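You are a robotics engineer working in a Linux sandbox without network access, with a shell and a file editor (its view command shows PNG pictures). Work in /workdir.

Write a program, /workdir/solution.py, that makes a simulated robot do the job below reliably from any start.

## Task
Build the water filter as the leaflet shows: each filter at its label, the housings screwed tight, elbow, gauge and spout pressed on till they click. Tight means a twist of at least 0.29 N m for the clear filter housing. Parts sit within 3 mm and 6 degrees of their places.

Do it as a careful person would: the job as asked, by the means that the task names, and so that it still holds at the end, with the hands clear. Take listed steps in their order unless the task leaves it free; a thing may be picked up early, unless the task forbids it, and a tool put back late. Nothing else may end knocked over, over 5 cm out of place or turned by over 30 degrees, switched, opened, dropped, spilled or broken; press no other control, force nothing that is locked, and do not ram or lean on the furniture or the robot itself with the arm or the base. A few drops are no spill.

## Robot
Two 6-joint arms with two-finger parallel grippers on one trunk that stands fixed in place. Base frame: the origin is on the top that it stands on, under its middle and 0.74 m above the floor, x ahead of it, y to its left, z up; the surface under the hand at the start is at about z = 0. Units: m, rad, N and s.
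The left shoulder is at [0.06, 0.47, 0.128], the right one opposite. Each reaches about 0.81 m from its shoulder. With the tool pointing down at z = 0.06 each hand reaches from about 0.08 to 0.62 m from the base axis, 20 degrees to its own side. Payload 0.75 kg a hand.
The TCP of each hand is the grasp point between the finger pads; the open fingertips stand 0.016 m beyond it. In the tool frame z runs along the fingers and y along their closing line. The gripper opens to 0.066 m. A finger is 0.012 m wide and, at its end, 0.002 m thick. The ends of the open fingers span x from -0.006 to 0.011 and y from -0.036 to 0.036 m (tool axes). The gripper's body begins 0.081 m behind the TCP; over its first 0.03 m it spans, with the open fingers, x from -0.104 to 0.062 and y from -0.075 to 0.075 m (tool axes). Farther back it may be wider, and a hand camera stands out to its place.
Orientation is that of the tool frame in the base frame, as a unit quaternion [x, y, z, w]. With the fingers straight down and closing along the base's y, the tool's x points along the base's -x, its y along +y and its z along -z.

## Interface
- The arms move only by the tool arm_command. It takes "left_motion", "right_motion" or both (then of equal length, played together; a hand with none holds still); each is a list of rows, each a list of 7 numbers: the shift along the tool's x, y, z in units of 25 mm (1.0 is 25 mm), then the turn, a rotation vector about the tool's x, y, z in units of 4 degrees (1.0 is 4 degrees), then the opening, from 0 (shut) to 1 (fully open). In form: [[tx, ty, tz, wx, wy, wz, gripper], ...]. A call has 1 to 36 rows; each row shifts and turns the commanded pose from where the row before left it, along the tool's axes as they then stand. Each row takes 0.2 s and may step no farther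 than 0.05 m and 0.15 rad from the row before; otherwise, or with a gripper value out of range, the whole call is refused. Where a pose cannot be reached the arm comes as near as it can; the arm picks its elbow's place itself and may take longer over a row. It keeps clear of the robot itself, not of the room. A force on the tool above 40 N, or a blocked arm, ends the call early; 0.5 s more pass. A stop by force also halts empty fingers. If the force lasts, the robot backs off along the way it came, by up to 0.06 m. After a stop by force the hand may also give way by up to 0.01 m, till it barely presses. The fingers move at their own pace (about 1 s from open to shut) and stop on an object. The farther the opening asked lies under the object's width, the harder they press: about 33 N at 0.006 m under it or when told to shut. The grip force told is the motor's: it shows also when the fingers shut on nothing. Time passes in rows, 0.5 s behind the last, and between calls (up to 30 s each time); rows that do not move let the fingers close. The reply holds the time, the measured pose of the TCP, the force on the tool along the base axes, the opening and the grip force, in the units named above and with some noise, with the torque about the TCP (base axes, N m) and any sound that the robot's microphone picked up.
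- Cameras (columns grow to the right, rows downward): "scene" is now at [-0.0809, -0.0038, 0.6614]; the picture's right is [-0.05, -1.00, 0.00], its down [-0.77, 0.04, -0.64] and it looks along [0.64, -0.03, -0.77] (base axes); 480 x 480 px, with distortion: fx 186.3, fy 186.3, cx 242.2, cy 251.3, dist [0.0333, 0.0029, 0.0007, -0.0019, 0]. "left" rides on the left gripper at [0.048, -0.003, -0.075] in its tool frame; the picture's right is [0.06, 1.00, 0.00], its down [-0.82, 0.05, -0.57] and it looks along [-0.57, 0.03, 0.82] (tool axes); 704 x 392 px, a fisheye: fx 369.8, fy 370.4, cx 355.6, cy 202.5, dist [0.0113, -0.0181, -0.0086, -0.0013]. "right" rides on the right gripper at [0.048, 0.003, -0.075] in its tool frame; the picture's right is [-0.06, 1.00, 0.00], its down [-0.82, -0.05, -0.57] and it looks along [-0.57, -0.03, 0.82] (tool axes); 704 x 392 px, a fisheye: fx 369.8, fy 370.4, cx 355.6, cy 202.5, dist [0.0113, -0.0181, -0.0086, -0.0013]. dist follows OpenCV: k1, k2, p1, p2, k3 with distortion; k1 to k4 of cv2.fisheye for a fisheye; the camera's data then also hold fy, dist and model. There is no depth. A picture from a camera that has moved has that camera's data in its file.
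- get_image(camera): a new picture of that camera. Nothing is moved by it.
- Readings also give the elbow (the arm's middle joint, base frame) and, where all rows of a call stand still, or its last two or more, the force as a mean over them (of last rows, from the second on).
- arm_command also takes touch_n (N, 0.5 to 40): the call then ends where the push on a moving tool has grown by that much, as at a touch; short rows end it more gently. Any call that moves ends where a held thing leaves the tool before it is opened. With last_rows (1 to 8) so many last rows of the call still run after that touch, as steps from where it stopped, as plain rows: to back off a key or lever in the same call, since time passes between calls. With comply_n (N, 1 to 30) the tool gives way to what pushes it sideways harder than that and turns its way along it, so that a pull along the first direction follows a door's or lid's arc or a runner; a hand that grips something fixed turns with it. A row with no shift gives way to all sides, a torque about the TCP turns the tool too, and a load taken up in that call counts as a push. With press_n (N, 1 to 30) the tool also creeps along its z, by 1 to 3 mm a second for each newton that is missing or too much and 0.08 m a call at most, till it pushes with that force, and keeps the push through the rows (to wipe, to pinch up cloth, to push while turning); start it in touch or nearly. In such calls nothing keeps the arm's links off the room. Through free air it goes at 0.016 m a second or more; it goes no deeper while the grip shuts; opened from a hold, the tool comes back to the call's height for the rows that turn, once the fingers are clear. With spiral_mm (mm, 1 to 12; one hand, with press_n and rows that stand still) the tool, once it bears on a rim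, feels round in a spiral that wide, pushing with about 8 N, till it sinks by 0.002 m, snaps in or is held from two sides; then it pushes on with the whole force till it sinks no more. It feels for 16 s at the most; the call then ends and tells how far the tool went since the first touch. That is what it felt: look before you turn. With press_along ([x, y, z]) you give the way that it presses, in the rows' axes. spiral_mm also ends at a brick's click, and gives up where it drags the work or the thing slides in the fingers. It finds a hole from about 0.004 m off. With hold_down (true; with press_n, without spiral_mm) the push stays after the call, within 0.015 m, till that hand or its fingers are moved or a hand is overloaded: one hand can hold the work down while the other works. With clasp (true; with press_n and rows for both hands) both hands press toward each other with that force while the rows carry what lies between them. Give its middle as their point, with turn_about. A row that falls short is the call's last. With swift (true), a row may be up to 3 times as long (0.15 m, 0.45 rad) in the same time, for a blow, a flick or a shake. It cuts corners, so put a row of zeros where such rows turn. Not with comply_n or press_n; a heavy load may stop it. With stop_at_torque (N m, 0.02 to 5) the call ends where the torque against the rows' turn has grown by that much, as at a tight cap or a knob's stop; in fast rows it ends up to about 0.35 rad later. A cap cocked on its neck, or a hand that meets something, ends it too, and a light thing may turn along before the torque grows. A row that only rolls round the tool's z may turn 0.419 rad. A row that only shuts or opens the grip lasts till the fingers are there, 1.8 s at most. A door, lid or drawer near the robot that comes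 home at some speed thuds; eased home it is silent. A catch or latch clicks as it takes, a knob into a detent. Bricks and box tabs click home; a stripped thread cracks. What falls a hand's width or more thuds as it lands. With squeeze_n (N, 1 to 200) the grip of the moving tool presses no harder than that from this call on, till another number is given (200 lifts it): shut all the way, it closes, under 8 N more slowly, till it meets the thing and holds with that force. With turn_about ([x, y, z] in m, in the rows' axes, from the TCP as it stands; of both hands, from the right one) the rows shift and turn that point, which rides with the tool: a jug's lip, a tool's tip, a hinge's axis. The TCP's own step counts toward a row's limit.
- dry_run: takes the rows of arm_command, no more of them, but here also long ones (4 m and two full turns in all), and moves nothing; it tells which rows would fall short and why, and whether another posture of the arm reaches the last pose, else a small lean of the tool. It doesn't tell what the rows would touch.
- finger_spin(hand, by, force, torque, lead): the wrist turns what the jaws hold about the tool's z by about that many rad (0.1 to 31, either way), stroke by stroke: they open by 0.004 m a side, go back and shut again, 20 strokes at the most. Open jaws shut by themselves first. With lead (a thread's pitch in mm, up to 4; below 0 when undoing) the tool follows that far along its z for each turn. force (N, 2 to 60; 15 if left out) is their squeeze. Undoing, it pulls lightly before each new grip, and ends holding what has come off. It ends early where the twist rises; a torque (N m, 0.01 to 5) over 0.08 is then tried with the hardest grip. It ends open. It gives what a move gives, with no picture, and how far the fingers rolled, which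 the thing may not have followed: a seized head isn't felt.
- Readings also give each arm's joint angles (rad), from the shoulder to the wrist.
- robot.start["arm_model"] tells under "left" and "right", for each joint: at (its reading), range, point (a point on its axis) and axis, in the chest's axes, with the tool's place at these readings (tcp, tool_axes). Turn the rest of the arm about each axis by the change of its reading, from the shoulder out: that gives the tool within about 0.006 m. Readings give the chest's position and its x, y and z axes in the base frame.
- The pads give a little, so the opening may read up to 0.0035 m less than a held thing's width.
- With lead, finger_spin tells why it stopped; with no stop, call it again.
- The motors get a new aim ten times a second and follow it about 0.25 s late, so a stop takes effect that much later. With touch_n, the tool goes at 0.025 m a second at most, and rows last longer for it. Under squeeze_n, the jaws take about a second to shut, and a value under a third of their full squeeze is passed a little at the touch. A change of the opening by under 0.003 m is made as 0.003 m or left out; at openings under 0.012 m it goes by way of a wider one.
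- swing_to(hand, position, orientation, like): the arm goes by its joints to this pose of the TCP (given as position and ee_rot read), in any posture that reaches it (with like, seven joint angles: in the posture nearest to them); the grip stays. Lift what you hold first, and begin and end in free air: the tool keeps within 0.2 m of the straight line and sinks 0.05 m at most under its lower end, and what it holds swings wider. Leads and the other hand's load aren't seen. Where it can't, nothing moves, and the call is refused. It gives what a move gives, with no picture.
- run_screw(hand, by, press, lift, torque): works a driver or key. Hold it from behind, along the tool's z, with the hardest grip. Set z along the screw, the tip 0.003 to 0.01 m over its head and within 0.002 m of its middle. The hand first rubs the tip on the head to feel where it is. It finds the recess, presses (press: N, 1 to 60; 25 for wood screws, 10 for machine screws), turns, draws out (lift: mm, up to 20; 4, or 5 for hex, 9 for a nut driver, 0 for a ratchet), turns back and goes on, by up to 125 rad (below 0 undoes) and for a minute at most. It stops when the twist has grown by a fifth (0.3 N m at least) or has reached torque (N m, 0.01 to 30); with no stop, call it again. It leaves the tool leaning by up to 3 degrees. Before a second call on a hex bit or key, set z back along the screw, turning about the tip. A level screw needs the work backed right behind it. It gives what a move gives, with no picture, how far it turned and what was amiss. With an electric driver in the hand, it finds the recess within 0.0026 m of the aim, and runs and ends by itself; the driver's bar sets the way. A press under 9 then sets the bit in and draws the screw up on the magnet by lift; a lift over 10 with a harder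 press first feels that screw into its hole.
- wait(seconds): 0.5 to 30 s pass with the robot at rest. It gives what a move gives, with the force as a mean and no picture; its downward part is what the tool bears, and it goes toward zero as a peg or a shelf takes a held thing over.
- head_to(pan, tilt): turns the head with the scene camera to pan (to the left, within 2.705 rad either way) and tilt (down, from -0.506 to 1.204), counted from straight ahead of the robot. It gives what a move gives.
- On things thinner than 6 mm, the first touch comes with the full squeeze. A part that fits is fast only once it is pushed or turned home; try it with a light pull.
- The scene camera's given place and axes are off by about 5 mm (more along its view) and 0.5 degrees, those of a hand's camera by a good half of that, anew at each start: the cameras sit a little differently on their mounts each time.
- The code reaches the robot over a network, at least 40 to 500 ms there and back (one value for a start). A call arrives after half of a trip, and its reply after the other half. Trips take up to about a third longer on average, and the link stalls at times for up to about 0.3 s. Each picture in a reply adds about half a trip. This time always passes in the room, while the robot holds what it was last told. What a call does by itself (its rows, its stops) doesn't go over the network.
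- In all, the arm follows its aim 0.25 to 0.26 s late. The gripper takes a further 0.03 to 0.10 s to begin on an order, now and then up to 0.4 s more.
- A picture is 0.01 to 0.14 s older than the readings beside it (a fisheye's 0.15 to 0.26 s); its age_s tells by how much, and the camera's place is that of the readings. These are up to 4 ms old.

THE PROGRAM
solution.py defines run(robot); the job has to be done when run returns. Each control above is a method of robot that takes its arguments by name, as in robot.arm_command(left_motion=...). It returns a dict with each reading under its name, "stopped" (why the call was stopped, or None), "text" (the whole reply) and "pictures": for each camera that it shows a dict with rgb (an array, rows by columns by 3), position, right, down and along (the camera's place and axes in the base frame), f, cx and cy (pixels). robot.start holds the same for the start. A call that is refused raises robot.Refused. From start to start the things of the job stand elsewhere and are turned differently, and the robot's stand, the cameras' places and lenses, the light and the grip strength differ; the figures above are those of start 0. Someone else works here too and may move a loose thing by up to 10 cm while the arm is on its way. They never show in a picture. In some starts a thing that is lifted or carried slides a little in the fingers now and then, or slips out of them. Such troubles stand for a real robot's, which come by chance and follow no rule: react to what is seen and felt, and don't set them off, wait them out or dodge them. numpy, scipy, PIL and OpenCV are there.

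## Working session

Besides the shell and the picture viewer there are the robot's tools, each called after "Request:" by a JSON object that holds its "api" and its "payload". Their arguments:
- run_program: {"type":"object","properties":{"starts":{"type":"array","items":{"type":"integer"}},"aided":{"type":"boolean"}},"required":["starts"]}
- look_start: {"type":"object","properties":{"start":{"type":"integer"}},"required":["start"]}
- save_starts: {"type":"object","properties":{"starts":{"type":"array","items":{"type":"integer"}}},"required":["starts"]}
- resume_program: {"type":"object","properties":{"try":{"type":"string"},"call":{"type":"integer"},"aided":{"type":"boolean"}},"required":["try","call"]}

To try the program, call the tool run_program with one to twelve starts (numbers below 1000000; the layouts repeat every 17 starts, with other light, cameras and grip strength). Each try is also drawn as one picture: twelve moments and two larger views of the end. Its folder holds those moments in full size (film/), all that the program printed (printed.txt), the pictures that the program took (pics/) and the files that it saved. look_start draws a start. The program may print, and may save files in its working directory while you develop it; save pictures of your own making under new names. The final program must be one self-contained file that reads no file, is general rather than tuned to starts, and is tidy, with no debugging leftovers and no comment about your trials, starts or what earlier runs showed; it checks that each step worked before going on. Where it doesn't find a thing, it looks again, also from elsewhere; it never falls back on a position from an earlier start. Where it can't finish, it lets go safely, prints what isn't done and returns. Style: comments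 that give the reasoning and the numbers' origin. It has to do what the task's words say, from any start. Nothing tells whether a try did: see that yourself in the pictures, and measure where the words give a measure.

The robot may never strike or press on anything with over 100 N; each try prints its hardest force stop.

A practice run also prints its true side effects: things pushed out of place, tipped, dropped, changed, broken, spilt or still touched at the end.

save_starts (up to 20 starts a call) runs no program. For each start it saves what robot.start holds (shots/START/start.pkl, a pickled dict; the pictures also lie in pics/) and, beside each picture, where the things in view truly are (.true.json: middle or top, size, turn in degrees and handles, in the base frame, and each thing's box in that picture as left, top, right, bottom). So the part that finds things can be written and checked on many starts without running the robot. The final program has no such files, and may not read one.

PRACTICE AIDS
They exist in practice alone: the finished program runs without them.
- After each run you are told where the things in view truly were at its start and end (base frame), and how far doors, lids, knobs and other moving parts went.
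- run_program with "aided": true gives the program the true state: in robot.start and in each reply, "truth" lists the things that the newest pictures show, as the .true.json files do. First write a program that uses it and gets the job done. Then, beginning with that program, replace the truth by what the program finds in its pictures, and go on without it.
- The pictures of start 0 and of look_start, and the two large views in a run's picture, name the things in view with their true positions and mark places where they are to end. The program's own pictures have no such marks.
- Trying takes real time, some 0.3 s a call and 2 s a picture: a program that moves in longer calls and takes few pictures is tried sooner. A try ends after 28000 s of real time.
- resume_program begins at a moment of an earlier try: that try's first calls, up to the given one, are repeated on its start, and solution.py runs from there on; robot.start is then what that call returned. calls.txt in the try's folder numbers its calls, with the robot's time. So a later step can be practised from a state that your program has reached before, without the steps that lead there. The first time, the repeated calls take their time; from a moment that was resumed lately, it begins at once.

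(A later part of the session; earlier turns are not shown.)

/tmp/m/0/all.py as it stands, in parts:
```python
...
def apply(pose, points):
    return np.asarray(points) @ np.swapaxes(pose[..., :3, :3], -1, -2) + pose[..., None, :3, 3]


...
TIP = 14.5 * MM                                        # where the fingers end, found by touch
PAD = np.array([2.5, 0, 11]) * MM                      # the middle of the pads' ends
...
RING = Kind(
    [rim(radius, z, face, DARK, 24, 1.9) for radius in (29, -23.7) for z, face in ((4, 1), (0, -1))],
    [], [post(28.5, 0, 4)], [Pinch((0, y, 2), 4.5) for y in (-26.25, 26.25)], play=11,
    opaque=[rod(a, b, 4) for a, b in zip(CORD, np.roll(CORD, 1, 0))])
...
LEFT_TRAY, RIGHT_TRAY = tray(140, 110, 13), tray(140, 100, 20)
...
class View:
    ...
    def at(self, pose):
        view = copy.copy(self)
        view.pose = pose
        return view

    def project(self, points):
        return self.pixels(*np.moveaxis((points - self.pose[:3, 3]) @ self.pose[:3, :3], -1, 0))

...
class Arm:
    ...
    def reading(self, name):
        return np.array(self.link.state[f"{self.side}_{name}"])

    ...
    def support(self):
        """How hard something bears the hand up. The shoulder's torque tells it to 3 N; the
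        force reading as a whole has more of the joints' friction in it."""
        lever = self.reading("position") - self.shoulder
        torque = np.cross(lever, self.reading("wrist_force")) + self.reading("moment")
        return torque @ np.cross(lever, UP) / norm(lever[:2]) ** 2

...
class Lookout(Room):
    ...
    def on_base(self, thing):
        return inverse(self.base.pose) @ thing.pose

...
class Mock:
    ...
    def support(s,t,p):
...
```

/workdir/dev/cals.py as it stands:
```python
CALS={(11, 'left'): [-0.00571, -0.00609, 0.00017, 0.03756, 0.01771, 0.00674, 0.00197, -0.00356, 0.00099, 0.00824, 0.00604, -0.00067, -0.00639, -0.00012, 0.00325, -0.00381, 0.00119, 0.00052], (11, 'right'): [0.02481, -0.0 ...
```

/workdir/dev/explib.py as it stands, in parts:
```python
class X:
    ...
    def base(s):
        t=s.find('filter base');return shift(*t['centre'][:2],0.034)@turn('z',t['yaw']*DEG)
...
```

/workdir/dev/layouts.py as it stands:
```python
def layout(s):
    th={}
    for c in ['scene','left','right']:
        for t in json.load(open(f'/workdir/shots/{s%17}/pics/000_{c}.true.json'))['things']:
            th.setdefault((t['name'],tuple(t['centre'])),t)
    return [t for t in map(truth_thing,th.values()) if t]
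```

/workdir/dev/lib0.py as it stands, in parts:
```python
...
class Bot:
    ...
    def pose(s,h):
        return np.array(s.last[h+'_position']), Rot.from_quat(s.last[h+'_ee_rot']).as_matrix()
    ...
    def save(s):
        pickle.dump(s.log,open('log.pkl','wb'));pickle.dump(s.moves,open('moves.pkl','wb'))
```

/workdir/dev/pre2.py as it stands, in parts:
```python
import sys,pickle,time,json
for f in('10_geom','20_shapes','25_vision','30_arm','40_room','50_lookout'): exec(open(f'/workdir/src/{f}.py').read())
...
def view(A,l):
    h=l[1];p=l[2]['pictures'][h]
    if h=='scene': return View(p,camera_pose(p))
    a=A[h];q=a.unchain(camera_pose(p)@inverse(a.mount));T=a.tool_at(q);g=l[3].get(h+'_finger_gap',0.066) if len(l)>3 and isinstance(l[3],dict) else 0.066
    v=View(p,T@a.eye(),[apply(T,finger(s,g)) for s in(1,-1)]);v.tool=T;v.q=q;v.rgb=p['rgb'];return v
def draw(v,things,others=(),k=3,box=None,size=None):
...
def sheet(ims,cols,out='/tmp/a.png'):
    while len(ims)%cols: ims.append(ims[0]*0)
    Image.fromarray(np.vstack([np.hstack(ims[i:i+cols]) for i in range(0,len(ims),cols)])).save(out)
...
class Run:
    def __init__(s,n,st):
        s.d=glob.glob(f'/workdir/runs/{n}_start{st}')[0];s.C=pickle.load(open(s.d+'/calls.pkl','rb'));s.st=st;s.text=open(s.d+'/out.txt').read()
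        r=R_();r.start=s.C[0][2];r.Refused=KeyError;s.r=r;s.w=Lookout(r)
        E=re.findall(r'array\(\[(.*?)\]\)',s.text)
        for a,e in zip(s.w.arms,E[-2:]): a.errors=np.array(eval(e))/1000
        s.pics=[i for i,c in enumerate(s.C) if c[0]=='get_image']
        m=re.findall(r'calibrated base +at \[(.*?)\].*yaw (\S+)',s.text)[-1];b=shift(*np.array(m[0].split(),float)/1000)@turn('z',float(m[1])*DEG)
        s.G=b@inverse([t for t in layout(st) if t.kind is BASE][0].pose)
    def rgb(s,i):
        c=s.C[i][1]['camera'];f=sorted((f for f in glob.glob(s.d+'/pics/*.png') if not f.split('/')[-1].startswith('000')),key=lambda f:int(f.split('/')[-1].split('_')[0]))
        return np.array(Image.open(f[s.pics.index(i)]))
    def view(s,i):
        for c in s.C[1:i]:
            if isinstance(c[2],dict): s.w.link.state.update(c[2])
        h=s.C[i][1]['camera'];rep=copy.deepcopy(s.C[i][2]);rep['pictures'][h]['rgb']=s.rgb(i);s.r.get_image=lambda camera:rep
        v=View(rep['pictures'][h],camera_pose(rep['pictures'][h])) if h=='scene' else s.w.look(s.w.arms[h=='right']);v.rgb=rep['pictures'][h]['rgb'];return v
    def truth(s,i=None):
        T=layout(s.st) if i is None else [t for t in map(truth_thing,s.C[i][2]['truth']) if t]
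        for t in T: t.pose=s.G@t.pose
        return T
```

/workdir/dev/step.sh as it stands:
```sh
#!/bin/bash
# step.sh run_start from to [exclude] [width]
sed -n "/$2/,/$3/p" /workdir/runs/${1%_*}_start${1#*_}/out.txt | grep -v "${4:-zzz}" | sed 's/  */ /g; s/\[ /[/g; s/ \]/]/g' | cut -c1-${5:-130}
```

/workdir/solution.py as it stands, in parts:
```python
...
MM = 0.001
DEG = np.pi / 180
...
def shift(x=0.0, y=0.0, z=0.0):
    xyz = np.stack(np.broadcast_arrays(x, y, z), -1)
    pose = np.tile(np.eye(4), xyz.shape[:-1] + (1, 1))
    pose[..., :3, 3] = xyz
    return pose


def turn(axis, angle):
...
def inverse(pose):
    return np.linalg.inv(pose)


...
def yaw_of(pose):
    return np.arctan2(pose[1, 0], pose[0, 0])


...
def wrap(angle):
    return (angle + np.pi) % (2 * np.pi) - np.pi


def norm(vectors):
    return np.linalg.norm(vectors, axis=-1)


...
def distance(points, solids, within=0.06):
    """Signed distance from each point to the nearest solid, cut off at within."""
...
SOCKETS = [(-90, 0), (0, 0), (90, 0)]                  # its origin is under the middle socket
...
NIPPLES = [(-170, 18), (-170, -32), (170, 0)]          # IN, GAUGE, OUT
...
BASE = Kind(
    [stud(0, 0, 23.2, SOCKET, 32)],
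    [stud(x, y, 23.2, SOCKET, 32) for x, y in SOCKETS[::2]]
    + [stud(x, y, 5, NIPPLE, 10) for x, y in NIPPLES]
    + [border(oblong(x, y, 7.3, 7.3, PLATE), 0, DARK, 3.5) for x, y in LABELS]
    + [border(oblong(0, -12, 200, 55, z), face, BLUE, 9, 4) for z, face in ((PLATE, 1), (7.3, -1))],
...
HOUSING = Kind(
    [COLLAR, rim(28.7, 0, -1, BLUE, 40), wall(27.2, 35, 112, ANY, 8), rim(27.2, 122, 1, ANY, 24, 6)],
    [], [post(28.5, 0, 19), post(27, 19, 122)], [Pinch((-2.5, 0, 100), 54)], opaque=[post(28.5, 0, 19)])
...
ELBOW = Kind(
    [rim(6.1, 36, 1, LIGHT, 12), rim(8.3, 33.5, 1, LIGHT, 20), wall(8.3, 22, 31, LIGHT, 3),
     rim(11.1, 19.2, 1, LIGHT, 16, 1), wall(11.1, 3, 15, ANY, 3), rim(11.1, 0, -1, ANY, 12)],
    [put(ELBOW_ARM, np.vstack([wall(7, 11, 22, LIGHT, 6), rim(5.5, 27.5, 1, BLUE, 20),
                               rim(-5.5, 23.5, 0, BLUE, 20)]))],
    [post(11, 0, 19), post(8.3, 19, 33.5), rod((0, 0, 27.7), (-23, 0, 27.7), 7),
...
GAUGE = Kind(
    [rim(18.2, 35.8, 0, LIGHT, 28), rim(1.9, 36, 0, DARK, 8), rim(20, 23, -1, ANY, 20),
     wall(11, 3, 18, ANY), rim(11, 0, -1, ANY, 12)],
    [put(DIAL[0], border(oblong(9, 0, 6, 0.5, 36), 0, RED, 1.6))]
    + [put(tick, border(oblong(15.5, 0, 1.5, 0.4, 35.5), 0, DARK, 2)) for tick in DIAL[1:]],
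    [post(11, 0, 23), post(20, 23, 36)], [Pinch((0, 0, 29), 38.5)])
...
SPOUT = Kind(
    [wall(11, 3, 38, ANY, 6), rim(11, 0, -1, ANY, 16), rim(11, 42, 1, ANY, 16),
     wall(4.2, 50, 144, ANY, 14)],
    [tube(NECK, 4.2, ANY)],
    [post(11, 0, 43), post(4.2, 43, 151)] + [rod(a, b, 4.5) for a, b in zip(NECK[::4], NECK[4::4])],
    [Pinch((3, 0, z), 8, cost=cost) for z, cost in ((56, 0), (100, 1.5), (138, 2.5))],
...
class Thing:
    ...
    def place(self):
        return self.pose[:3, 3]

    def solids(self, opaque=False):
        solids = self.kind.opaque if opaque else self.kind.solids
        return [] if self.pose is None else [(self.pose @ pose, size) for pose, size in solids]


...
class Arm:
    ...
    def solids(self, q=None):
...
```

```bash
cd /workdir && cat > dev/replay.py <<'EOF'
# replay.py run start : runs that try's own program on its recorded replies, dumps the state before each inspect
import sys,os,pickle,glob,copy,numpy as np
from PIL import Image
n,st=sys.argv[1],int(sys.argv[2]);d=f'/workdir/runs/{n}_start{st}';C=pickle.load(open(d+'/calls.pkl','rb'))
F=sorted((f for f in glob.glob(d+'/pics/*.png') if not f.split('/')[-1].startswith('000')),key=lambda f:int(f.split('/')[-1].split('_')[0]));P=[i for i,c in enumerate(C) if c[0]=='get_image']
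class Rob:
    class Refused(Exception): pass
    start=C[0][2];i=0
    def __getattr__(s,name):
        def f(**a):
            s.i+=1;c=C[s.i];assert c[0]==name,(s.i,name)
            if isinstance(c[2],str): raise s.Refused(c[2])
            r=copy.deepcopy(c[2])
            if name=='get_image': r['pictures'][a['camera']]['rgb']=np.array(Image.open(F[P.index(s.i)]))[...,:3]
            return r
        return f
os.makedirs(f'/tmp/rp/{n}_{st}',exist_ok=True);os.chdir(f'/tmp/rp/{n}_{st}');g={};exec(compile(open(d+'/solution.py').read(),d+'/solution.py','exec'),g);D=[];rob=Rob();old=g['Lookout'].inspect
def inspect(s,thing,arm,loose,*a,**k):
    T=s.things;e=dict(i=rob.i,thing=T.index(thing),arm=s.arms.index(arm),loose=loose,poses=[t.pose for t in T],mounted=[T.index(t) for t in s.mounted],edges=s.base.kind.edges,
        arms=[(x.errors,T.index(x.held) if x.held else None,x.hold,x.grip) for x in s.arms],caller=sys._getframe(1).f_code.co_name,name=thing.name);D.append(e)
    try: return old(s,thing,arm,loose,*a,**k)
    finally: e['result']=thing.pose,s.base.pose;e['j']=rob.i
g['Lookout'].inspect=inspect;g['print']=lambda *a,**k:print(*a,**k) if 'file' in k else None
g['run'](rob);pickle.dump(D,open(d+'/inspects.pkl','wb'));print(n,st,len(D),rob.i,len(C)-1)
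EOF
export OMP_NUM_THREADS=1 OPENBLAS_NUM_THREADS=1; printf '%s\n' 0 3 6 11 | xargs -P2 -I{} python3 dev/replay.py 019 {}
cat > dev/pre3.py <<'EOF'
exec(open('/workdir/dev/pre2.py').read());np.set_printoptions(precision=1)
_S=[]
def SEEN(msg,thing,share=None,base=None): _S.append((msg,share))
def cases(r): return pickle.load(open(r.d+'/inspects.pkl','rb'))
def setup(r,e):
    w=r.w;T=w.things
    for c in r.C[1:e['i']+1]:
        if isinstance(c[2],dict): w.link.state.update(c[2])
    for t,p in zip(T,e['poses']): t.pose=p
    w.mounted={T[k] for k in e['mounted']};BASE.edges=np.vstack([BASE0,e['edges'][len(BASE0):]])
    for a,(E,h,H,g) in zip(w.arms,e['arms']): a.errors,a.held,a.hold,a.grip=E,None if h is None else T[h],H,g
    def get(camera):
        i=[i for i in range(e['i']+1,e['j']+1) if r.C[i][0]=='get_image' and r.C[i][1]['camera']==camera][0];rep=copy.deepcopy(r.C[i][2]);rep['pictures'][camera]['rgb']=r.rgb(i);return rep
    r.r.get_image=get
    for a in w.arms: a.sees=lambda p:e['j']-e['i']>1
    return w,T[e['thing']],w.arms[e['arm']]
def true_base(r,i):
    """the true base, its yaw refined from where the seated parts end"""
    B=lambda i:[t for t in map(truth_thing,r.C[i][2].get('truth',[])) if t and t.kind is BASE]
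    if not hasattr(r,'fix'):
        seen={}
        for c in r.C[-60:]:
            for t in map(truth_thing,c[2].get('truth',[])):
                if t: seen[t.name,tuple((t.place[:2]/0.04).round())]=t
        b=[t for t in seen.values() if t.kind is BASE][-1].pose;A=[[1,0,0],[0,1,0],[0,0,57]];y=[0,0,0];P=np.array(SOCKETS+NIPPLES)
        for t in seen.values():
            p=(inverse(b)@t.pose)[:3,3]/MM;k=norm(p[:2]-P).argmin()
            if t.kind in(HOUSING,ELBOW,GAUGE) and norm(p[:2]-P[k])<3 and p[2]<39: A+=[[1,0,-P[k,1]],[0,1,P[k,0]]];y+=list(p[:2]-P[k])
        x=np.linalg.lstsq(np.array(A,float),np.array(y),rcond=None)[0];r.fix=b,b@shift(*x[:2]*MM)@turn('z',x[2])
    b=B(i)
    if not b: return None
    return r.fix[1] if norm(b[0].place-r.fix[0][:3,3])<0.0015 else b[0].pose
def error(r,e,pose,base,kind):
    ts=[t for t in map(truth_thing,r.C[e['i']+1][2]['truth']) if t and t.kind is kind];G=r.G;tb=true_base(r,e['i']+1)
    if not ts: return np.full(4,np.nan),None
    if tb is not None and distance(np.r_[pose[:2,3],0.034],Thing('',BASE,base).solids())<0.005: G=base@inverse(tb)
    t=min(ts,key=lambda t:norm((G@t.pose-pose)[:3,3]));tp=G@t.pose
    return np.r_[(pose-tp)[:3,3]@base[:3,:3]/MM,0 if kind.round else wrap(yaw_of(pose)-yaw_of(tp))/DEG],(tp,t.tilt)
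BASE0=BASE.edges
def runs(*ns): return [Run(n,int(d.split('start')[1].split('/')[0])) for n in ns for d in sorted(glob.glob(f'/workdir/runs/{n}_start*/inspects.pkl'))]
EOF
cat > dev/i1.py <<'EOF'
exec(open('/workdir/dev/pre3.py').read())
rows={}
for r in runs(*sys.argv[1].split(',')):
    for e in cases(r):
        if len(sys.argv)>2 and e['name'] not in sys.argv[2]: continue
        if r.d.endswith('019_start6') and e['name']=='spout': continue
        w,t,a=setup(r,e);_S.clear()
        try: w.inspect(t,a,e['loose'])
        except Trouble as x: print(r.st,e['i'],x);continue
        err,tr=error(r,e,t.pose,w.base.pose,t.kind)
        if tr is None: continue
        key=t.name,'held' if a.held is t else 'base' if t in w.mounted else 'tray';rows.setdefault(key,[]).append(np.r_[_S[-1][1]*100,err])
        if key[1]!='tray' and (norm(err[:2])>2.2+tr[1]*t.kind.height*17.5*(0.5 if t.kind is not SPOUT else 2) or abs(err[2])>2.5 or abs(err[3])>3) or abs(err[3])>5: print(r.d[-11:],e['i'],key,e['caller'],'%.2f'%_S[-1][1],err,'tilt',tr[1])
for k,v in sorted(rows.items()):
    v=np.array(v);print(k,len(v),'share',np.percentile(v[:,0],[0,50]).round(),'mean',np.median(v[:,1:],0),'sd',v[:,1:].std(0))
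EOF
time python3 dev/i1.py 019
```

```text
019 0 100 1033 1033
019 3 82 878 878
019 11 80 807 807
019 6 106 1018 1018
/019_start0 382 ('housing', 'held') deliver 0.70 [ 2.1 -5.7  1.3  0. ] tilt 0
/019_start0 396 ('housing', 'held') deliver 0.70 [ 1.4 -4.3  1.6  0. ] tilt 1
/019_start0 497 ('housing', 'held') deliver 0.84 [ 2.2 -7.3  1.3  0. ] tilt 2
/019_start0 511 ('housing', 'held') deliver 0.79 [ 1.1 -4.4  1.2  0. ] tilt 1
/019_start0 525 ('housing', 'held') deliver 0.78 [ 2.1 -4.   0.9  0. ] tilt 0
/019_start0 634 ('housing', 'held') deliver 0.52 [ 1.6 -6.3  2.5  0. ] tilt 1
/019_start0 840 ('elbow', 'held') press_on 0.54 [-0.7 -0.9  1.5 -3.1] tilt 3
/019_start0 843 ('elbow', 'held') press_on 0.53 [-0.5 -1.6  1.2 -3.1] tilt 3
/019_start0 972 ('spout', 'tray') come_to 0.69 [-3.2  2.6 -3.4 27.9] tilt 4
/019_start0 981 ('spout', 'held') deliver 0.69 [-5.  -1.  -1.8 29.7] tilt 2
/019_start0 985 ('spout', 'held') deliver 0.68 [ 0.3 -0.6  0.3 30. ] tilt 0
/019_start0 990 ('spout', 'held') deliver 0.77 [-1.4 -2.5 -1.1 30. ] tilt 1
019_start11 71 ('ring', 'base') seat_ring 0.77 [0.  0.4 2.6 0. ] tilt 0
019_start11 160 ('ring', 'base') seat_ring 0.72 [1.7 0.4 3.  0. ] tilt 0
019_start11 192 ('filter', 'held') deliver 0.78 [ 0.9 -1.   3.   0. ] tilt 0
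019_start11 500 ('housing', 'held') deliver 0.72 [-0.5  3.6 -0.4  0. ] tilt 1
019_start11 504 ('housing', 'held') deliver 0.77 [-1.5  4.6 -0.8  0. ] tilt 1
019_start11 591 ('elbow', 'held') set_down 0.56 [-0.5  0.1  0.4  3.8] tilt 1
019_start11 775 ('spout', 'base') press_on 0.60 [-0.2 -2.   0.   6.4] tilt 5
019_start11 779 ('spout', 'base') come_to 0.65 [ 0.6 -4.  -1.5  4.2] tilt 5
019_start11 788 ('spout', 'held') press_on 0.70 [ 1.   0.7 -2.9  1.9] tilt 2
019_start11 791 ('spout', 'held') press_on 0.72 [ 0.3  0.9 -2.6  2.4] tilt 2
019_start11 803 ('spout', 'base') press_on 0.68 [ 1.5  0.  -3.   0.5] tilt 0
/019_start3 87 ('ring', 'base') seat_ring 0.59 [-0.6  0.   3.   0. ] tilt 0
/019_start3 91 ('ring', 'base') come_to 0.64 [-0.2  0.4  2.9  0. ] tilt 0
/019_start3 419 ('housing', 'held') deliver 0.41 [-0.   0.7 26.5  0. ] tilt 0
3 729 the gauge isn't where it should be
/019_start3 812 ('spout', 'tray') come_to 0.72 [ 2.8  0.8 -0.7  5.5] tilt 4
/019_start3 826 ('spout', 'held') deliver 0.69 [1.  0.5 0.7 5.3] tilt 0
/019_start3 831 ('spout', 'held') deliver 0.70 [ 0.7  0.1 -0.4  4.4] tilt 0
/019_start3 840 ('spout', 'base') press_on 0.51 [-2.9 -5.   1.9 10.1] tilt 5
/019_start3 874 ('spout', 'base') press_on 0.64 [-1.7 -3.9 -2.2 -0.4] tilt 0
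/019_start6 178 ('ring', 'base') seat_ring 0.63 [0.2 0.1 2.9 0. ] tilt 0
/019_start6 336 ('housing', 'held') deliver 0.70 [-0.8 -2.7  0.1  0. ] tilt 0
/019_start6 543 ('housing', 'held') deliver 0.76 [ 1.1 -3.9  0.4  0. ] tilt 0
('elbow', 'base') 20 share [51. 68.] mean [ 0.2 -0.1  1.1 -0.3] sd [0.3 0.5 0.3 0.9]
('elbow', 'held') 25 share [53. 65.] mean [ 0.2 -0.6  0.7 -0.2] sd [0.7 0.6 0.6 1.3]
('elbow', 'tray') 7 share [46. 64.] mean [-0.5  1.1  0.5  0.7] sd [0.9 0.9 1.  0.9]
('filter', 'base') 12 share [71. 81.] mean [-0.1 -0.2  0.3  0. ] sd [0.6 0.5 0.3 0. ]
('filter', 'held') 26 share [74. 82.] mean [-0.2 -0.8  0.5  0. ] sd [0.6 0.6 0.7 0. ]
('filter', 'tray') 12 share [77. 86.] mean [0.1 0.8 1.2 0. ] sd [0.7 1.2 0.6 0. ]
('gauge', 'base') 14 share [70. 79.] mean [ 0.  -0.2  0.7 -0.2] sd [0.3 0.5 0.3 0.3]
('gauge', 'held') 21 share [70. 77.] mean [-0.1 -0.3  0.5 -0.1] sd [0.5 0.9 0.4 0.4]
('gauge', 'tray') 7 share [68. 84.] mean [0.3 0.4 0.8 0.3] sd [1.4 1.7 1.3 0.4]
('housing', 'base') 24 share [66. 78.] mean [-0.  -0.1  0.2  0. ] sd [0.7 0.6 0.3 0. ]
('housing', 'held') 52 share [41. 73.] mean [ 0.2 -0.3  0.3  0. ] sd [1.  2.2 3.6 0. ]
('housing', 'tray') 13 share [49. 74.] mean [ 1.1 -1.5 -0.1  0. ] sd [1.3 1.2 1.7 0. ]
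('ring', 'base') 30 share [59. 83.] mean [-0.3 -0.   0.4  0. ] sd [0.6 0.4 1.1 0. ]
('ring', 'held') 40 share [75. 88.] mean [-0.1 -0.   0.2  0. ] sd [0.6 0.5 0.5 0. ]
('ring', 'tray') 16 share [82. 85.] mean [ 0.8 -1.3 -0.4  0. ] sd [1.1 0.6 1.  0. ]
('spout', 'base') 9 share [51. 60.] mean [-0.4 -2.  -0.8  1.3] sd [1.4 2.1 1.4 3.7]
('spout', 'held') 15 share [62. 70.] mean [-1.4 -1.  -0.7  1. ] sd [ 2.4  1.7  1.  12. ]
('spout', 'tray') 3 share [69. 72.] mean [ 2.2  0.8 -1.8  5.5] sd [ 2.7  1.1  1.1 12.1]
real	0m37.567s
user	0m35.781s
sys	0m1.655s
```

```bash
cd /workdir && cat > dev/i2.py <<'EOF'
exec(open('/workdir/dev/pre3.py').read())
ims=[];R={}
for s in sys.argv[1:]:
    n,st,i=s.split(':');r=R.setdefault((n,st),Run(n,int(st)));e=min(cases(r),key=lambda e:abs(e['i']-int(i)));w,t,a=setup(r,e);V=[];f0=fit
    def fit(sub,views,*x,**k):
        o=f0(sub,views,*x,**k);V[:]=[v.at(p) for v,p in zip(views,o[2])];return o
    try: w.inspect(t,a,e['loose'])
    except Trouble as x: print(x)
    fit=f0;print(s,_S[-1],error(r,e,t.pose,w.base.pose,t.kind)[0])
    ims+=[draw(v,[t],w.things,1,(0,0,704,392)) if not os.environ.get('Z') else draw(v,[t],w.things,size=350) for v in V]
sheet(ims,4 if os.environ.get('Z') else 2)
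EOF
sed -i 's/^import sys,pickle,time,json/import sys,pickle,time,json,os/' dev/pre2.py; python3 dev/i2.py 019:3:840 019:3:874 019:11:788
```

```text
019:3:840 ('   inspect 2', np.float64(0.5126050420168067)) [-2.9 -5.   1.9 10.1]Traceback (most recent call last):
  File "/workdir/dev/i2.py", line 10, in <module>
    ims+=[draw(v,[t],w.things,1,(0,0,704,392)) if not os.environ.get('Z') else draw(v,[t],w.things,size=350) for v in V]
          ~~~~^^^^^^^^^^^^^^^^^^^^^^^^^^^^^^^^
  File "<string>", line 28, in draw
cv2.error: OpenCV(4.12.0) /io/opencv/modules/imgproc/src/imgwarp.cpp:2729: error: (-215:Assertion failed) (M0.type() == CV_32F || M0.type() == CV_64F) && M0.rows == 2 && M0.cols == 3 in function 'warpAffine'
```

View /tmp/a.png

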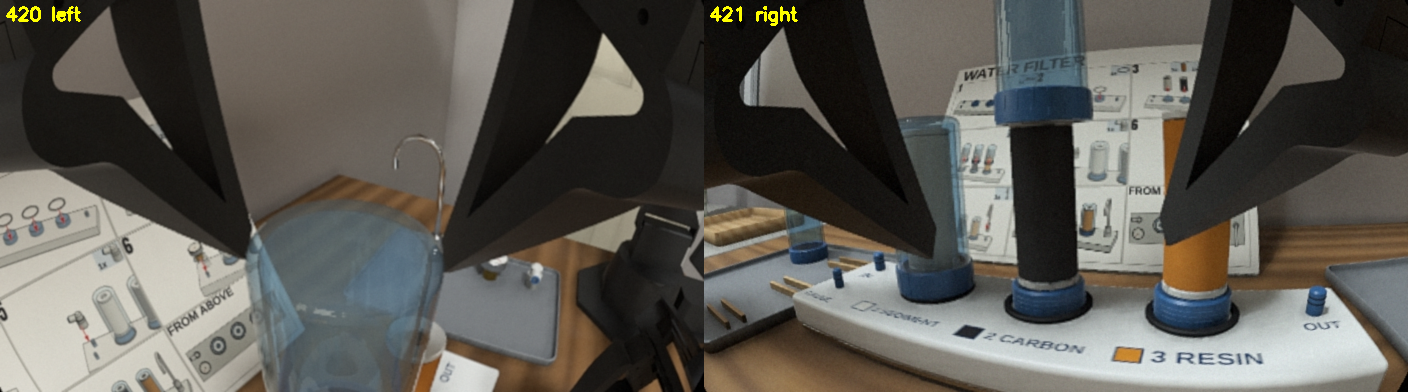

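```bash
cd /workdir && sed -i 's/draw(v,\[t\],w.things,1,(0/draw(v,[t],w.things,1.,(0/' dev/i2.py && python3 dev/i2.py 019:3:840 019:3:874 019:11:788
```

```text
019:3:840 ('   inspect 2', np.float64(0.5126050420168067)) [-2.9 -5.   1.9 10.1]
019:3:874 ('   inspect 2', np.float64(0.6407185628742516)) [-1.7 -3.9 -2.2 -0.4]
019:11:788 ('   inspect 2', np.float64(0.7033898305084746)) [ 1.   0.7 -2.9  1.9]
```

View /tmp/a.png

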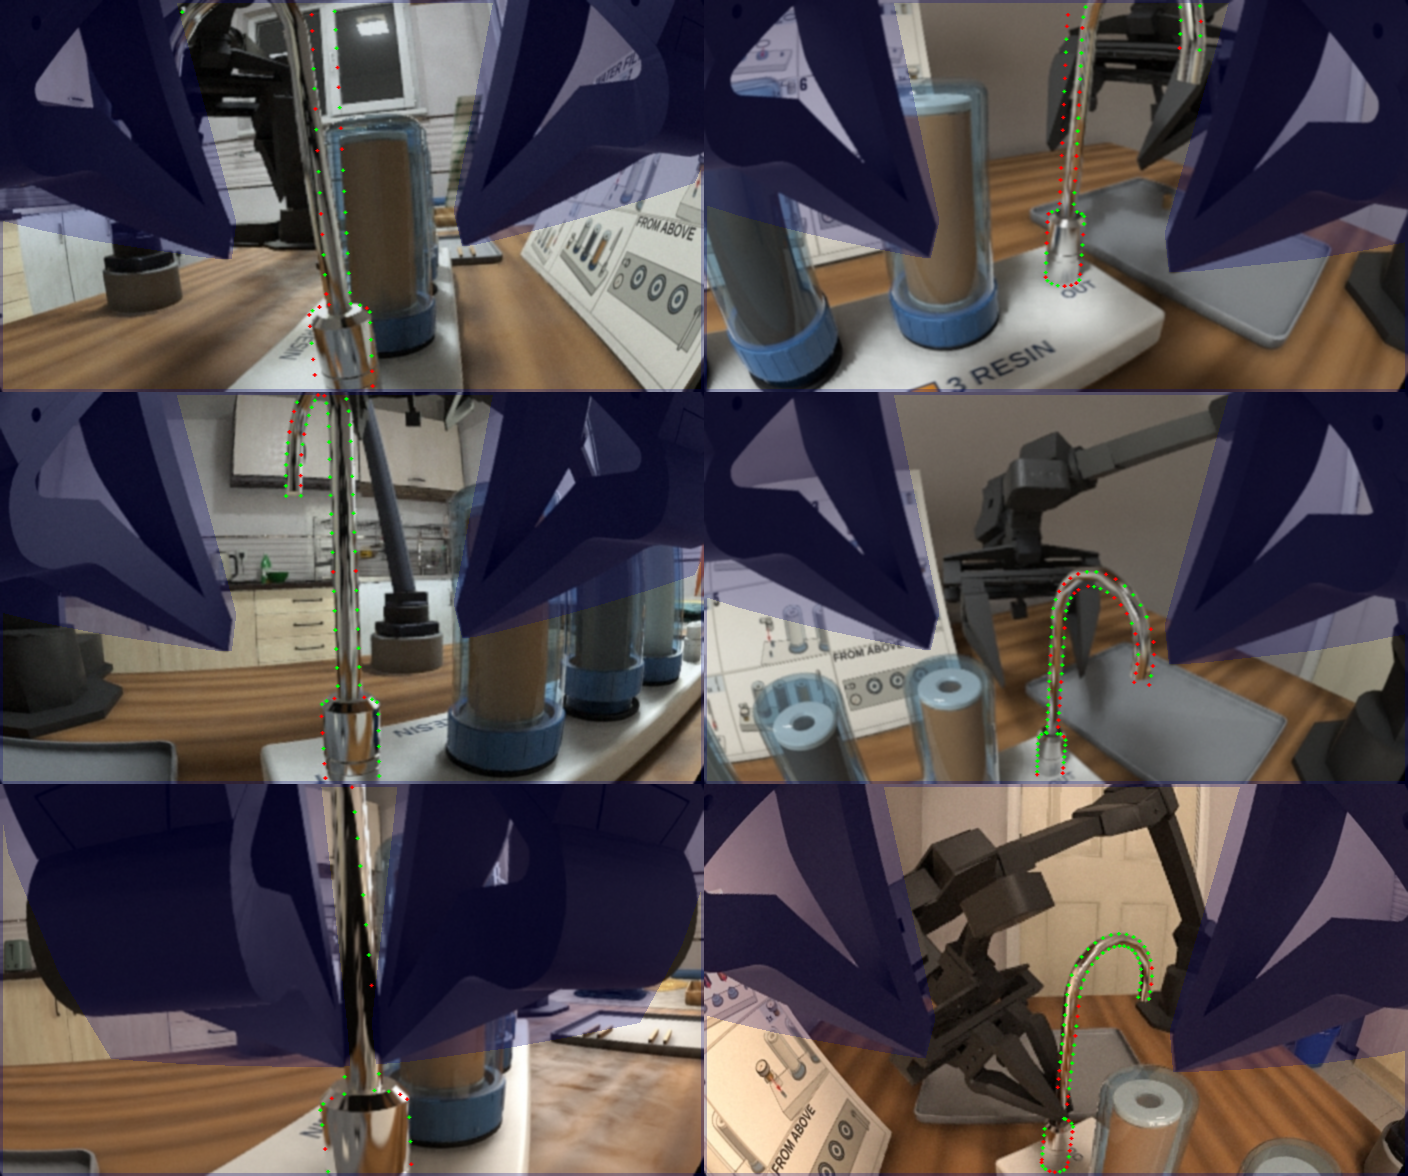

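```bash
cd /workdir && cat > dev/i3.py <<'EOF'
exec(open('/workdir/dev/pre3.py').read())
# rectified crops: plane through the thing's axis facing the camera (or the neck's plane), mm grid
def rect(v,P,xr,zr,k):
    X,Z=np.meshgrid(np.arange(xr[0],xr[1],1/k),np.arange(zr[1],zr[0],-1/k));pts=apply(P,np.stack([X,0*X,Z],-1).reshape(-1,3)*MM)
    im=cv2.remap(v.colour-12,np.float32(v.project(pts).reshape(*X.shape,2)),None,cv2.INTER_CUBIC);im=np.ascontiguousarray(np.uint8(np.clip(im,0,255)))
    for x in range(-100,100,5):
        for z in range(-10,200,5):
            if k>5 or x%10==0==z%10: cv2.circle(im,(int((x-xr[0])*k),int((zr[1]-z)*k)),1,(255,0,0) if x%10==0==z%10 else (0,255,0),-1)
    return im
A=[];B=[]
for st,i in((0,1028),(3,874),(11,803),(11,788),(3,812),(11,746)):
    r=Run('019',st);e=min(cases(r),key=lambda e:abs(e['i']-int(i)));w,t,a=setup(r,e);V=[];f0=fit
    def fit(sub,views,*x,**k):
        o=f0(sub,views,*x,**k);V[:]=[v.at(p) for v,p in zip(views,o[2])];return o
    w.inspect(t,a,e['loose']);fit=f0;print(st,e['i'],error(r,e,t.pose,w.base.pose,t.kind)[0],w.on_base(t)[:3,3]/MM)
    c=apply(inverse(t.pose),[V[0].pose[:3,3]])[0];A.append(rect(V[0],t.pose@turn('z',np.arctan2(c[1],c[0])+np.pi/2),(-16,16),(-8,56),7))
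    if len(V)>1: B.append(rect(V[1],t.pose@turn('z',-np.pi/2),(-12,84),(120,200),3.5))
Image.fromarray(np.vstack([np.hstack(A),np.hstack(B)])).save('/tmp/a.png')
print([t for t in r.C[-1][2]['truth'] if 'spout' in t['name']])
EOF
python3 dev/i3.py
```

```text
0 1029 [ 0.7  0.8 -0.8 -1.6] [171.2   1.1  32.7]
3 874 [-1.7 -3.9 -2.2 -0.4] [168.3  -4.5  31.3]
11 803 [ 1.5  0.  -3.   0.5] [171.5  -0.6  30.5]
11 788 [ 1.   0.7 -2.9  1.9] [169.5   0.3  32.8]
3 812 [ 2.8  0.8 -0.7  5.5] [393.2  81.5   4.5]
11 746 [ 2.2  0.  -1.8 -0. ] [408.2 -63.9   2.1]
[{'name': 'swan neck spout', 'centre': [0.336, -0.142, 0.129], 'size': [0.022, 0.087, 0.191], 'yaw': -63.0, 'tilt': 0, 'foot_top_z': [0.034, 0.225]}]
```

View /tmp/a.png

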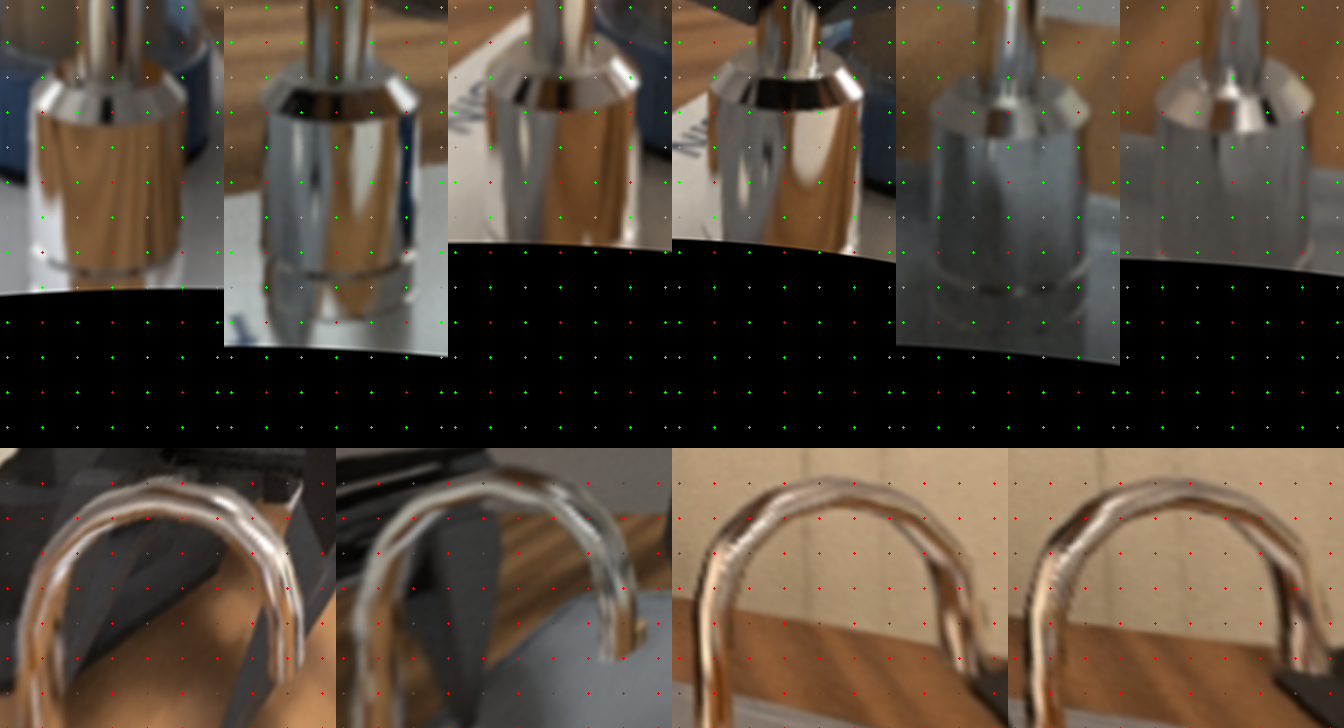

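```bash
cd /workdir && dev/step.sh 019_0 "STEP gauge 0" "plan turn" "register\|face\|creep" | tail -9; for s in 0 3 6 11; do grep "plan turn housing\|stroke [0-9]\|wring" runs/019_start$s/out.txt | grep -v "plan turn [egs]" | python3 -c "
import sys,re
o=''
for l in sys.stdin:
    b=re.findall(r'\[(.*?)\]',l)
    if 'plan' in l: o+='\n$s '+' '.join(l.split()[5:11:1]).replace('grip ','g').replace('stroke ','')+':'
    elif 'stroke' in l: o+=' s(%s F%d M%d)'%(b[1].split()[2],float(b[2].split()[2]),float(b[3].split()[2]))
    else: o+=' w%d'%float(b[1].split()[2])
print(o[1:])"; done
```

```text
[918 1079s] inspect 2 onbase gauge 0.74 at [-171.3 -34.5 52.2] lean 1.1 yaw 0.8 ERR [0.3 -2.3 1.2] -0.2 tilt 1
[921 1080s] inspect 2 onbase gauge 0.80 at [-169.5 -33.7 52.1] lean 0.4 yaw 0.3 ERR [1.2 -4.5 -0.9] 0.3 tilt 1
[921 1080s] station 52 miss [-1.4 1.1 0.1]
[925 1082s] inspect 2 onbase gauge 0.74 at [-170.4 -29.9 52.4] lean 0.4 yaw -0.3 ERR [-0.3 -1.6 0.4] 0.7
[925 1082s] station 52 miss [1.5 -1.4 0.4]
[939 1091s] inspect 2 onbase gauge 0.71 at [-169.4 -32.1 49.9] lean 0.3 yaw 0.1 ERR [0.3 -0.9 0.9] 0.1 tilt 1
[939 1091s] station 52 miss [-0.6 -0.3 -2.1]
[949 1100s] inspect 2 onbase gauge 0.79 at [-169.8 -32.4 35.4] lean 0.6 yaw -0.0 ERR [0.6 -1.8 0.4] -0.0
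[949 1100s] plan turn gauge left grip 0 16 stroke 0 of 0 [3.8 inf]
0 right g0 0 -315: s(-3.7 F4 M6) s(-8.7 F7 M7) s(-8.8 F3 M7) s(-10.2 F0 M-55) w-38 w-27 w-14 w-7 w3 w16 w22 w41 w46 w55
0 right g0 0 -315: s(-3.9 F4 M5) s(-6.8 F5 M7) s(-9. F2 M5) s(-11.9 F4 M-79) w-21 w-14 w0 w11 w25 w31 w38 w47 w50
0 right g0 1 -330: s(-4.4 F8 M7) s(-6.2 F2 M1) s(-8.8 F3 M4) s(-11.1 F0 M-3) w7 w5 w6 w10 w14 w13 w17 w20 w25 w24 w30 w35 w40 w44 w40 w52
3 left g0 13 -315: s(-4. F3 M6) s(-6.4 F2 M9) s(-8.2 F5 M6) s(-9.2 F2 M-73) w-52
3 right g2 17 -150: s(-2.4 F11 M6) s(-4. F10 M3) s(-6.7 F8 M5) s(-5.7 F10 M2) s(-11.5 F8 M4) s(-8.9 F8 M5) s(-13.4 F8 M7) s(-8.5 F0 M-40) w-20 w30 w47 w42 w55 w50 w60 w39 w60 w66 w67 w78
6 left g0 16 -315: s(-2.6 F4 M5) s(-5.2 F6 M6) s(-7.5 F8 M3) s(-9.1 F0 M-44) w-23 w-13 w-3 w9 w10 w27 w34 w46 w49 w57
6 left g0 16 -330: s(-2.9 F4 M4) s(-7.4 F10 M8) s(-7.9 F2 M5) s(-12.4 F2 M-5) w8 w7 w5 w8 w7 w8 w6 w10 w5 w6 w8 w10 w3 w9 w1 w3
6 left g0 14 -300: s(-1.8 F3 M-37) w-15 w-5 w10 w14 w28 w34 w49 w57
6 right g0 0 -330: s(-4. F3 M5) s(-6.6 F4 M2) s(-8.6 F7 M8) s(-12.7 F3 M-5) w6 w7 w12 w13 w12 w13 w18 w22 w20 w24 w28 w37 w39 w37 w45 w49
11 left g0 11 -330: s(-3. F5 M5) s(-6.8 F2 M5) s(-9.7 F0 M2) s(-11.8 F4 M-50) w-27 w-22 w-8 w-2 w4 w13 w24 w29 w39 w36 w39 w43 w47 w53
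11 left g0 11 -330: s(-3.5 F4 M7) s(-6.2 F3 M9) s(-9.1 F1 M5) s(-9.5 F0 M-43) w-18 w-7 w0 w13 w25 w27 w33 w43 w51
11 right g0 19 -330: s(-3.6 F2 M3) s(-7.2 F3 M3) s(-9.6 F3 M2) s(-11.2 F3 M-53) w-35 w-19 w-9 w-3 w3 w16 w30 w32 w45 w50
```

```bash
cd /workdir && cat > /tmp/x.py <<'EOF'
exec(open('/workdir/dev/pre3.py').read())
for st,h,kind,ids in((0,0,RING,(46,47,48,49)),(6,0,RING,(53,54,64,65,66,94,95)),(0,1,ELBOW,(744,745,746))):
    r=Run('019',st);a=r.w.arms[h]
    for i in ids:
        r.w.link.state.update(r.C[i][2]);T=a.tool;t=min([t for t in r.truth(i) if t.kind is kind],key=lambda t:norm(t.place-T[:3,3]))
        print(st,i,'pad',(apply(T,[PAD])[0]-t.place)/MM,'lowest %.1f'%((apply(T,[[.008,0,TIP],[-.003,0,TIP]])[:,2].min()-t.place[2])/MM),'sup %.1f'%a.support(),t.place/MM,t.tilt,'yaw %.0f'%(yaw_of(inverse(t.pose)@T)/DEG),'gap',a.reading('finger_gap')/MM)
r=Run('019',6);tr=[t for t in r.truth() if t.kind is LEFT_TRAY][0];ims=[]
for i in [p for p in r.pics if 42<p<60][:4]:
    v=r.view(i);k=4;X,Y=np.meshgrid(np.arange(-140,140,1/k),np.arange(0,-100,-1/k));pts=apply(tr.pose,np.stack([X,Y,0*X+12],-1).reshape(-1,3)*MM)
    im=np.ascontiguousarray(np.uint8(np.clip(cv2.remap(v.colour-12,np.float32(v.project(pts).reshape(*X.shape,2)),None,cv2.INTER_CUBIC),0,255)))
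    for x in range(-140,140,10):
        for y in range(0,100,10): cv2.circle(im,((x+140)*k,y*k),1,(255,0,0) if x%90 else (0,0,255),-1)
    ims.append(im)
sheet([ims[1],ims[3]],1)
EOF
python3 /tmp/x.py
```

```text
0 46 pad [ 13.5 -24.2  31. ] lowest 26.2 sup 1.3 [377.2 256.3  12. ] 0 yaw 105 gap 15.1
0 47 pad [  6.8 -25.4   5.9] lowest 1.1 sup 14.6 [377.2 256.3  12. ] 0 yaw 105 gap 15.6
0 48 pad [  6.  -29.9  10.2] lowest 5.4 sup 0.5 [377.2 256.3  12. ] 0 yaw 105 gap 15.1
0 49 pad [  6.1 -30.1  10.6] lowest 5.8 sup -1.1 [377.2 256.3  12. ] 0 yaw 105 gap 0.0
6 53 pad [  6.  -25.1   5.8] lowest 1.0 sup 12.9 [372.4 295.3  12. ] 0 yaw 105 gap 15.6
6 54 pad [  5.7 -26.7   7.9] lowest 3.1 sup -0.3 [372.4 295.3  12. ] 0 yaw 105 gap 15.2
6 64 pad [ -8.4 -25.8   3.6] lowest -1.2 sup 8.6 [372.4 295.3  12. ] 0 yaw 75 gap 15.9
6 65 pad [ -8.4 -25.9   3.6] lowest -1.2 sup -1.7 [372.4 295.3  12. ] 0 yaw 74 gap 15.9
6 66 pad [ -8.3 -24.7   4.7] lowest -0.1 sup -0.5 [371.4 292.3  12. ] 1 yaw 74 gap 4.5
6 94 pad [ -8.4 -24.    4.6] lowest -0.1 sup 15.2 [283.4 297.3  12. ] 0 yaw 75 gap 15.4
6 95 pad [ -8.8 -25.4   4.8] lowest 0.0 sup -1.9 [283.4 297.3  12. ] 0 yaw 75 gap 15.699999999999998
0 744 pad [ 2.8  0.5 27.2] lowest 20.8 sup -0.9 [ 307.3 -449.6    4. ] 0 yaw 2 gap 36.7
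0 745 pad [ 2.8 -0.4 28.1] lowest 21.7 sup -2.8 [ 307.3 -449.6    4. ] 0 yaw 2 gap 36.7
0 746 pad [ 2.  -0.6 28.2] lowest 21.9 sup 0.6 [ 308.5 -449.6    4. ] 0 yaw 1 gap 20.299999999999997
```

View /tmp/a.png

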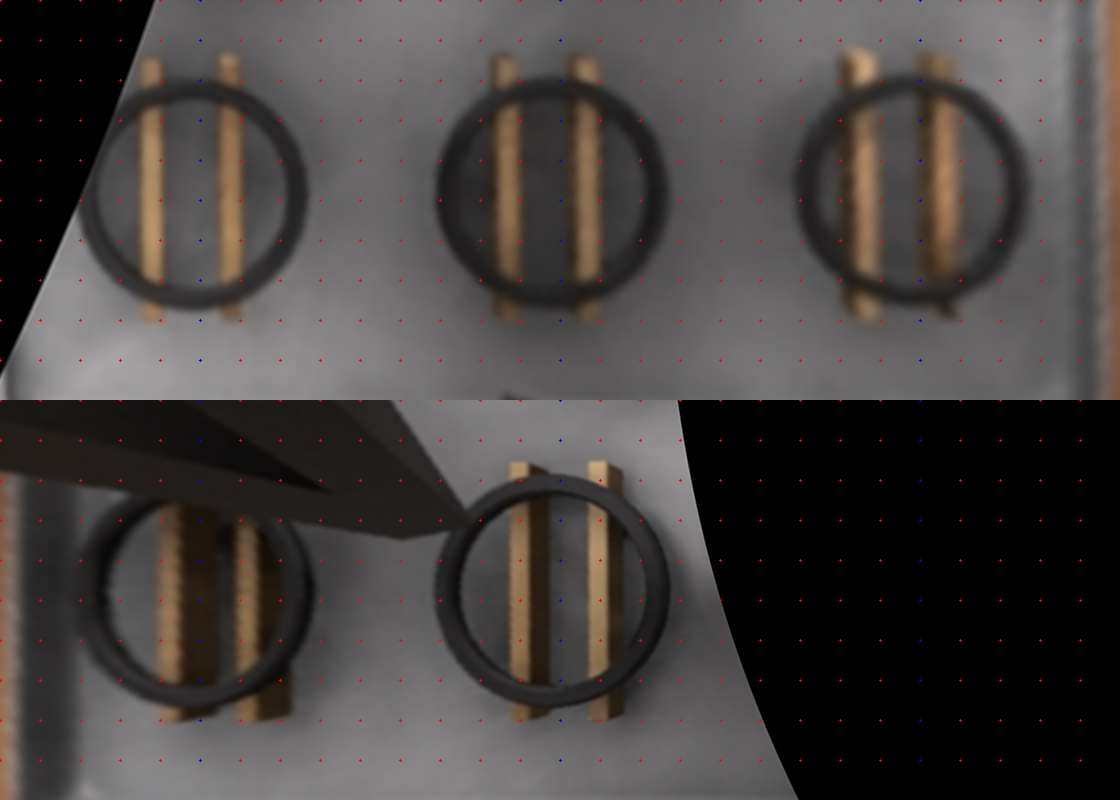

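```bash
cd /workdir && cat > dev/h2.py <<'EOF'
# jumps of things that no hand is near
exec(open('/workdir/dev/pre2.py').read());np.set_printoptions(precision=0)
for d in sorted(glob.glob(f'/workdir/runs/{sys.argv[1]}_start*')):
    st=int(d.split('start')[1]);C=pickle.load(open(d+'/calls.pkl','rb'));K=[[t.name,t.pose,0] for t in layout(st)];S={}
    for i,c in enumerate(C):
        if not isinstance(c[2],dict): continue
        S.update(c[2]);H=np.array([S[h+'_position'] for h in('left','right')])
        for t in map(truth_thing,c[2].get('truth',[])):
            if not t: continue
            k=min([k for k in K if k[0]==t.name] or [None],key=lambda k:norm(k[1][:3,3]-t.place) if k else 0)
            if not k: continue
            dd=(t.pose-k[1])[:3,3];held=distance(H,t.solids()).min()<0.02
            if norm(dd)>0.012:
                if not held and (t.place[2]<0.025 or t.tilt>25): print(st,'calls',k[2],i,'t %.0f'%S['time'],t.name,'from',k[1][:3,3]/MM,'by',dd/MM,'turn %.0f'%(wrap(yaw_of(t.pose)-yaw_of(k[1]))/DEG),'tilt',t.tilt,'hands',norm(H-k[1][:3,3])/MM)
                K.append([t.name,t.pose,i])
            else: k[2]=i
EOF
python3 dev/h2.py 019; grep -n "STEP elbow\|STEP gauge\|plan elbow" runs/019_start3/out.txt
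```

```text
3 calls 728 729 t 1177 gauge from [ 302. -428.    4.] by [22. 54.  0.] turn 1 tilt 0 hands [587.  78.]
659:[664 1073s] STEP elbow 0
660:[664 1073s]  plan elbow right grip 24 0 turn 7  [ inf 11.2]
721:[728 1169s] STEP gauge 0
726:[730 1177s] STEP gauge 1
```

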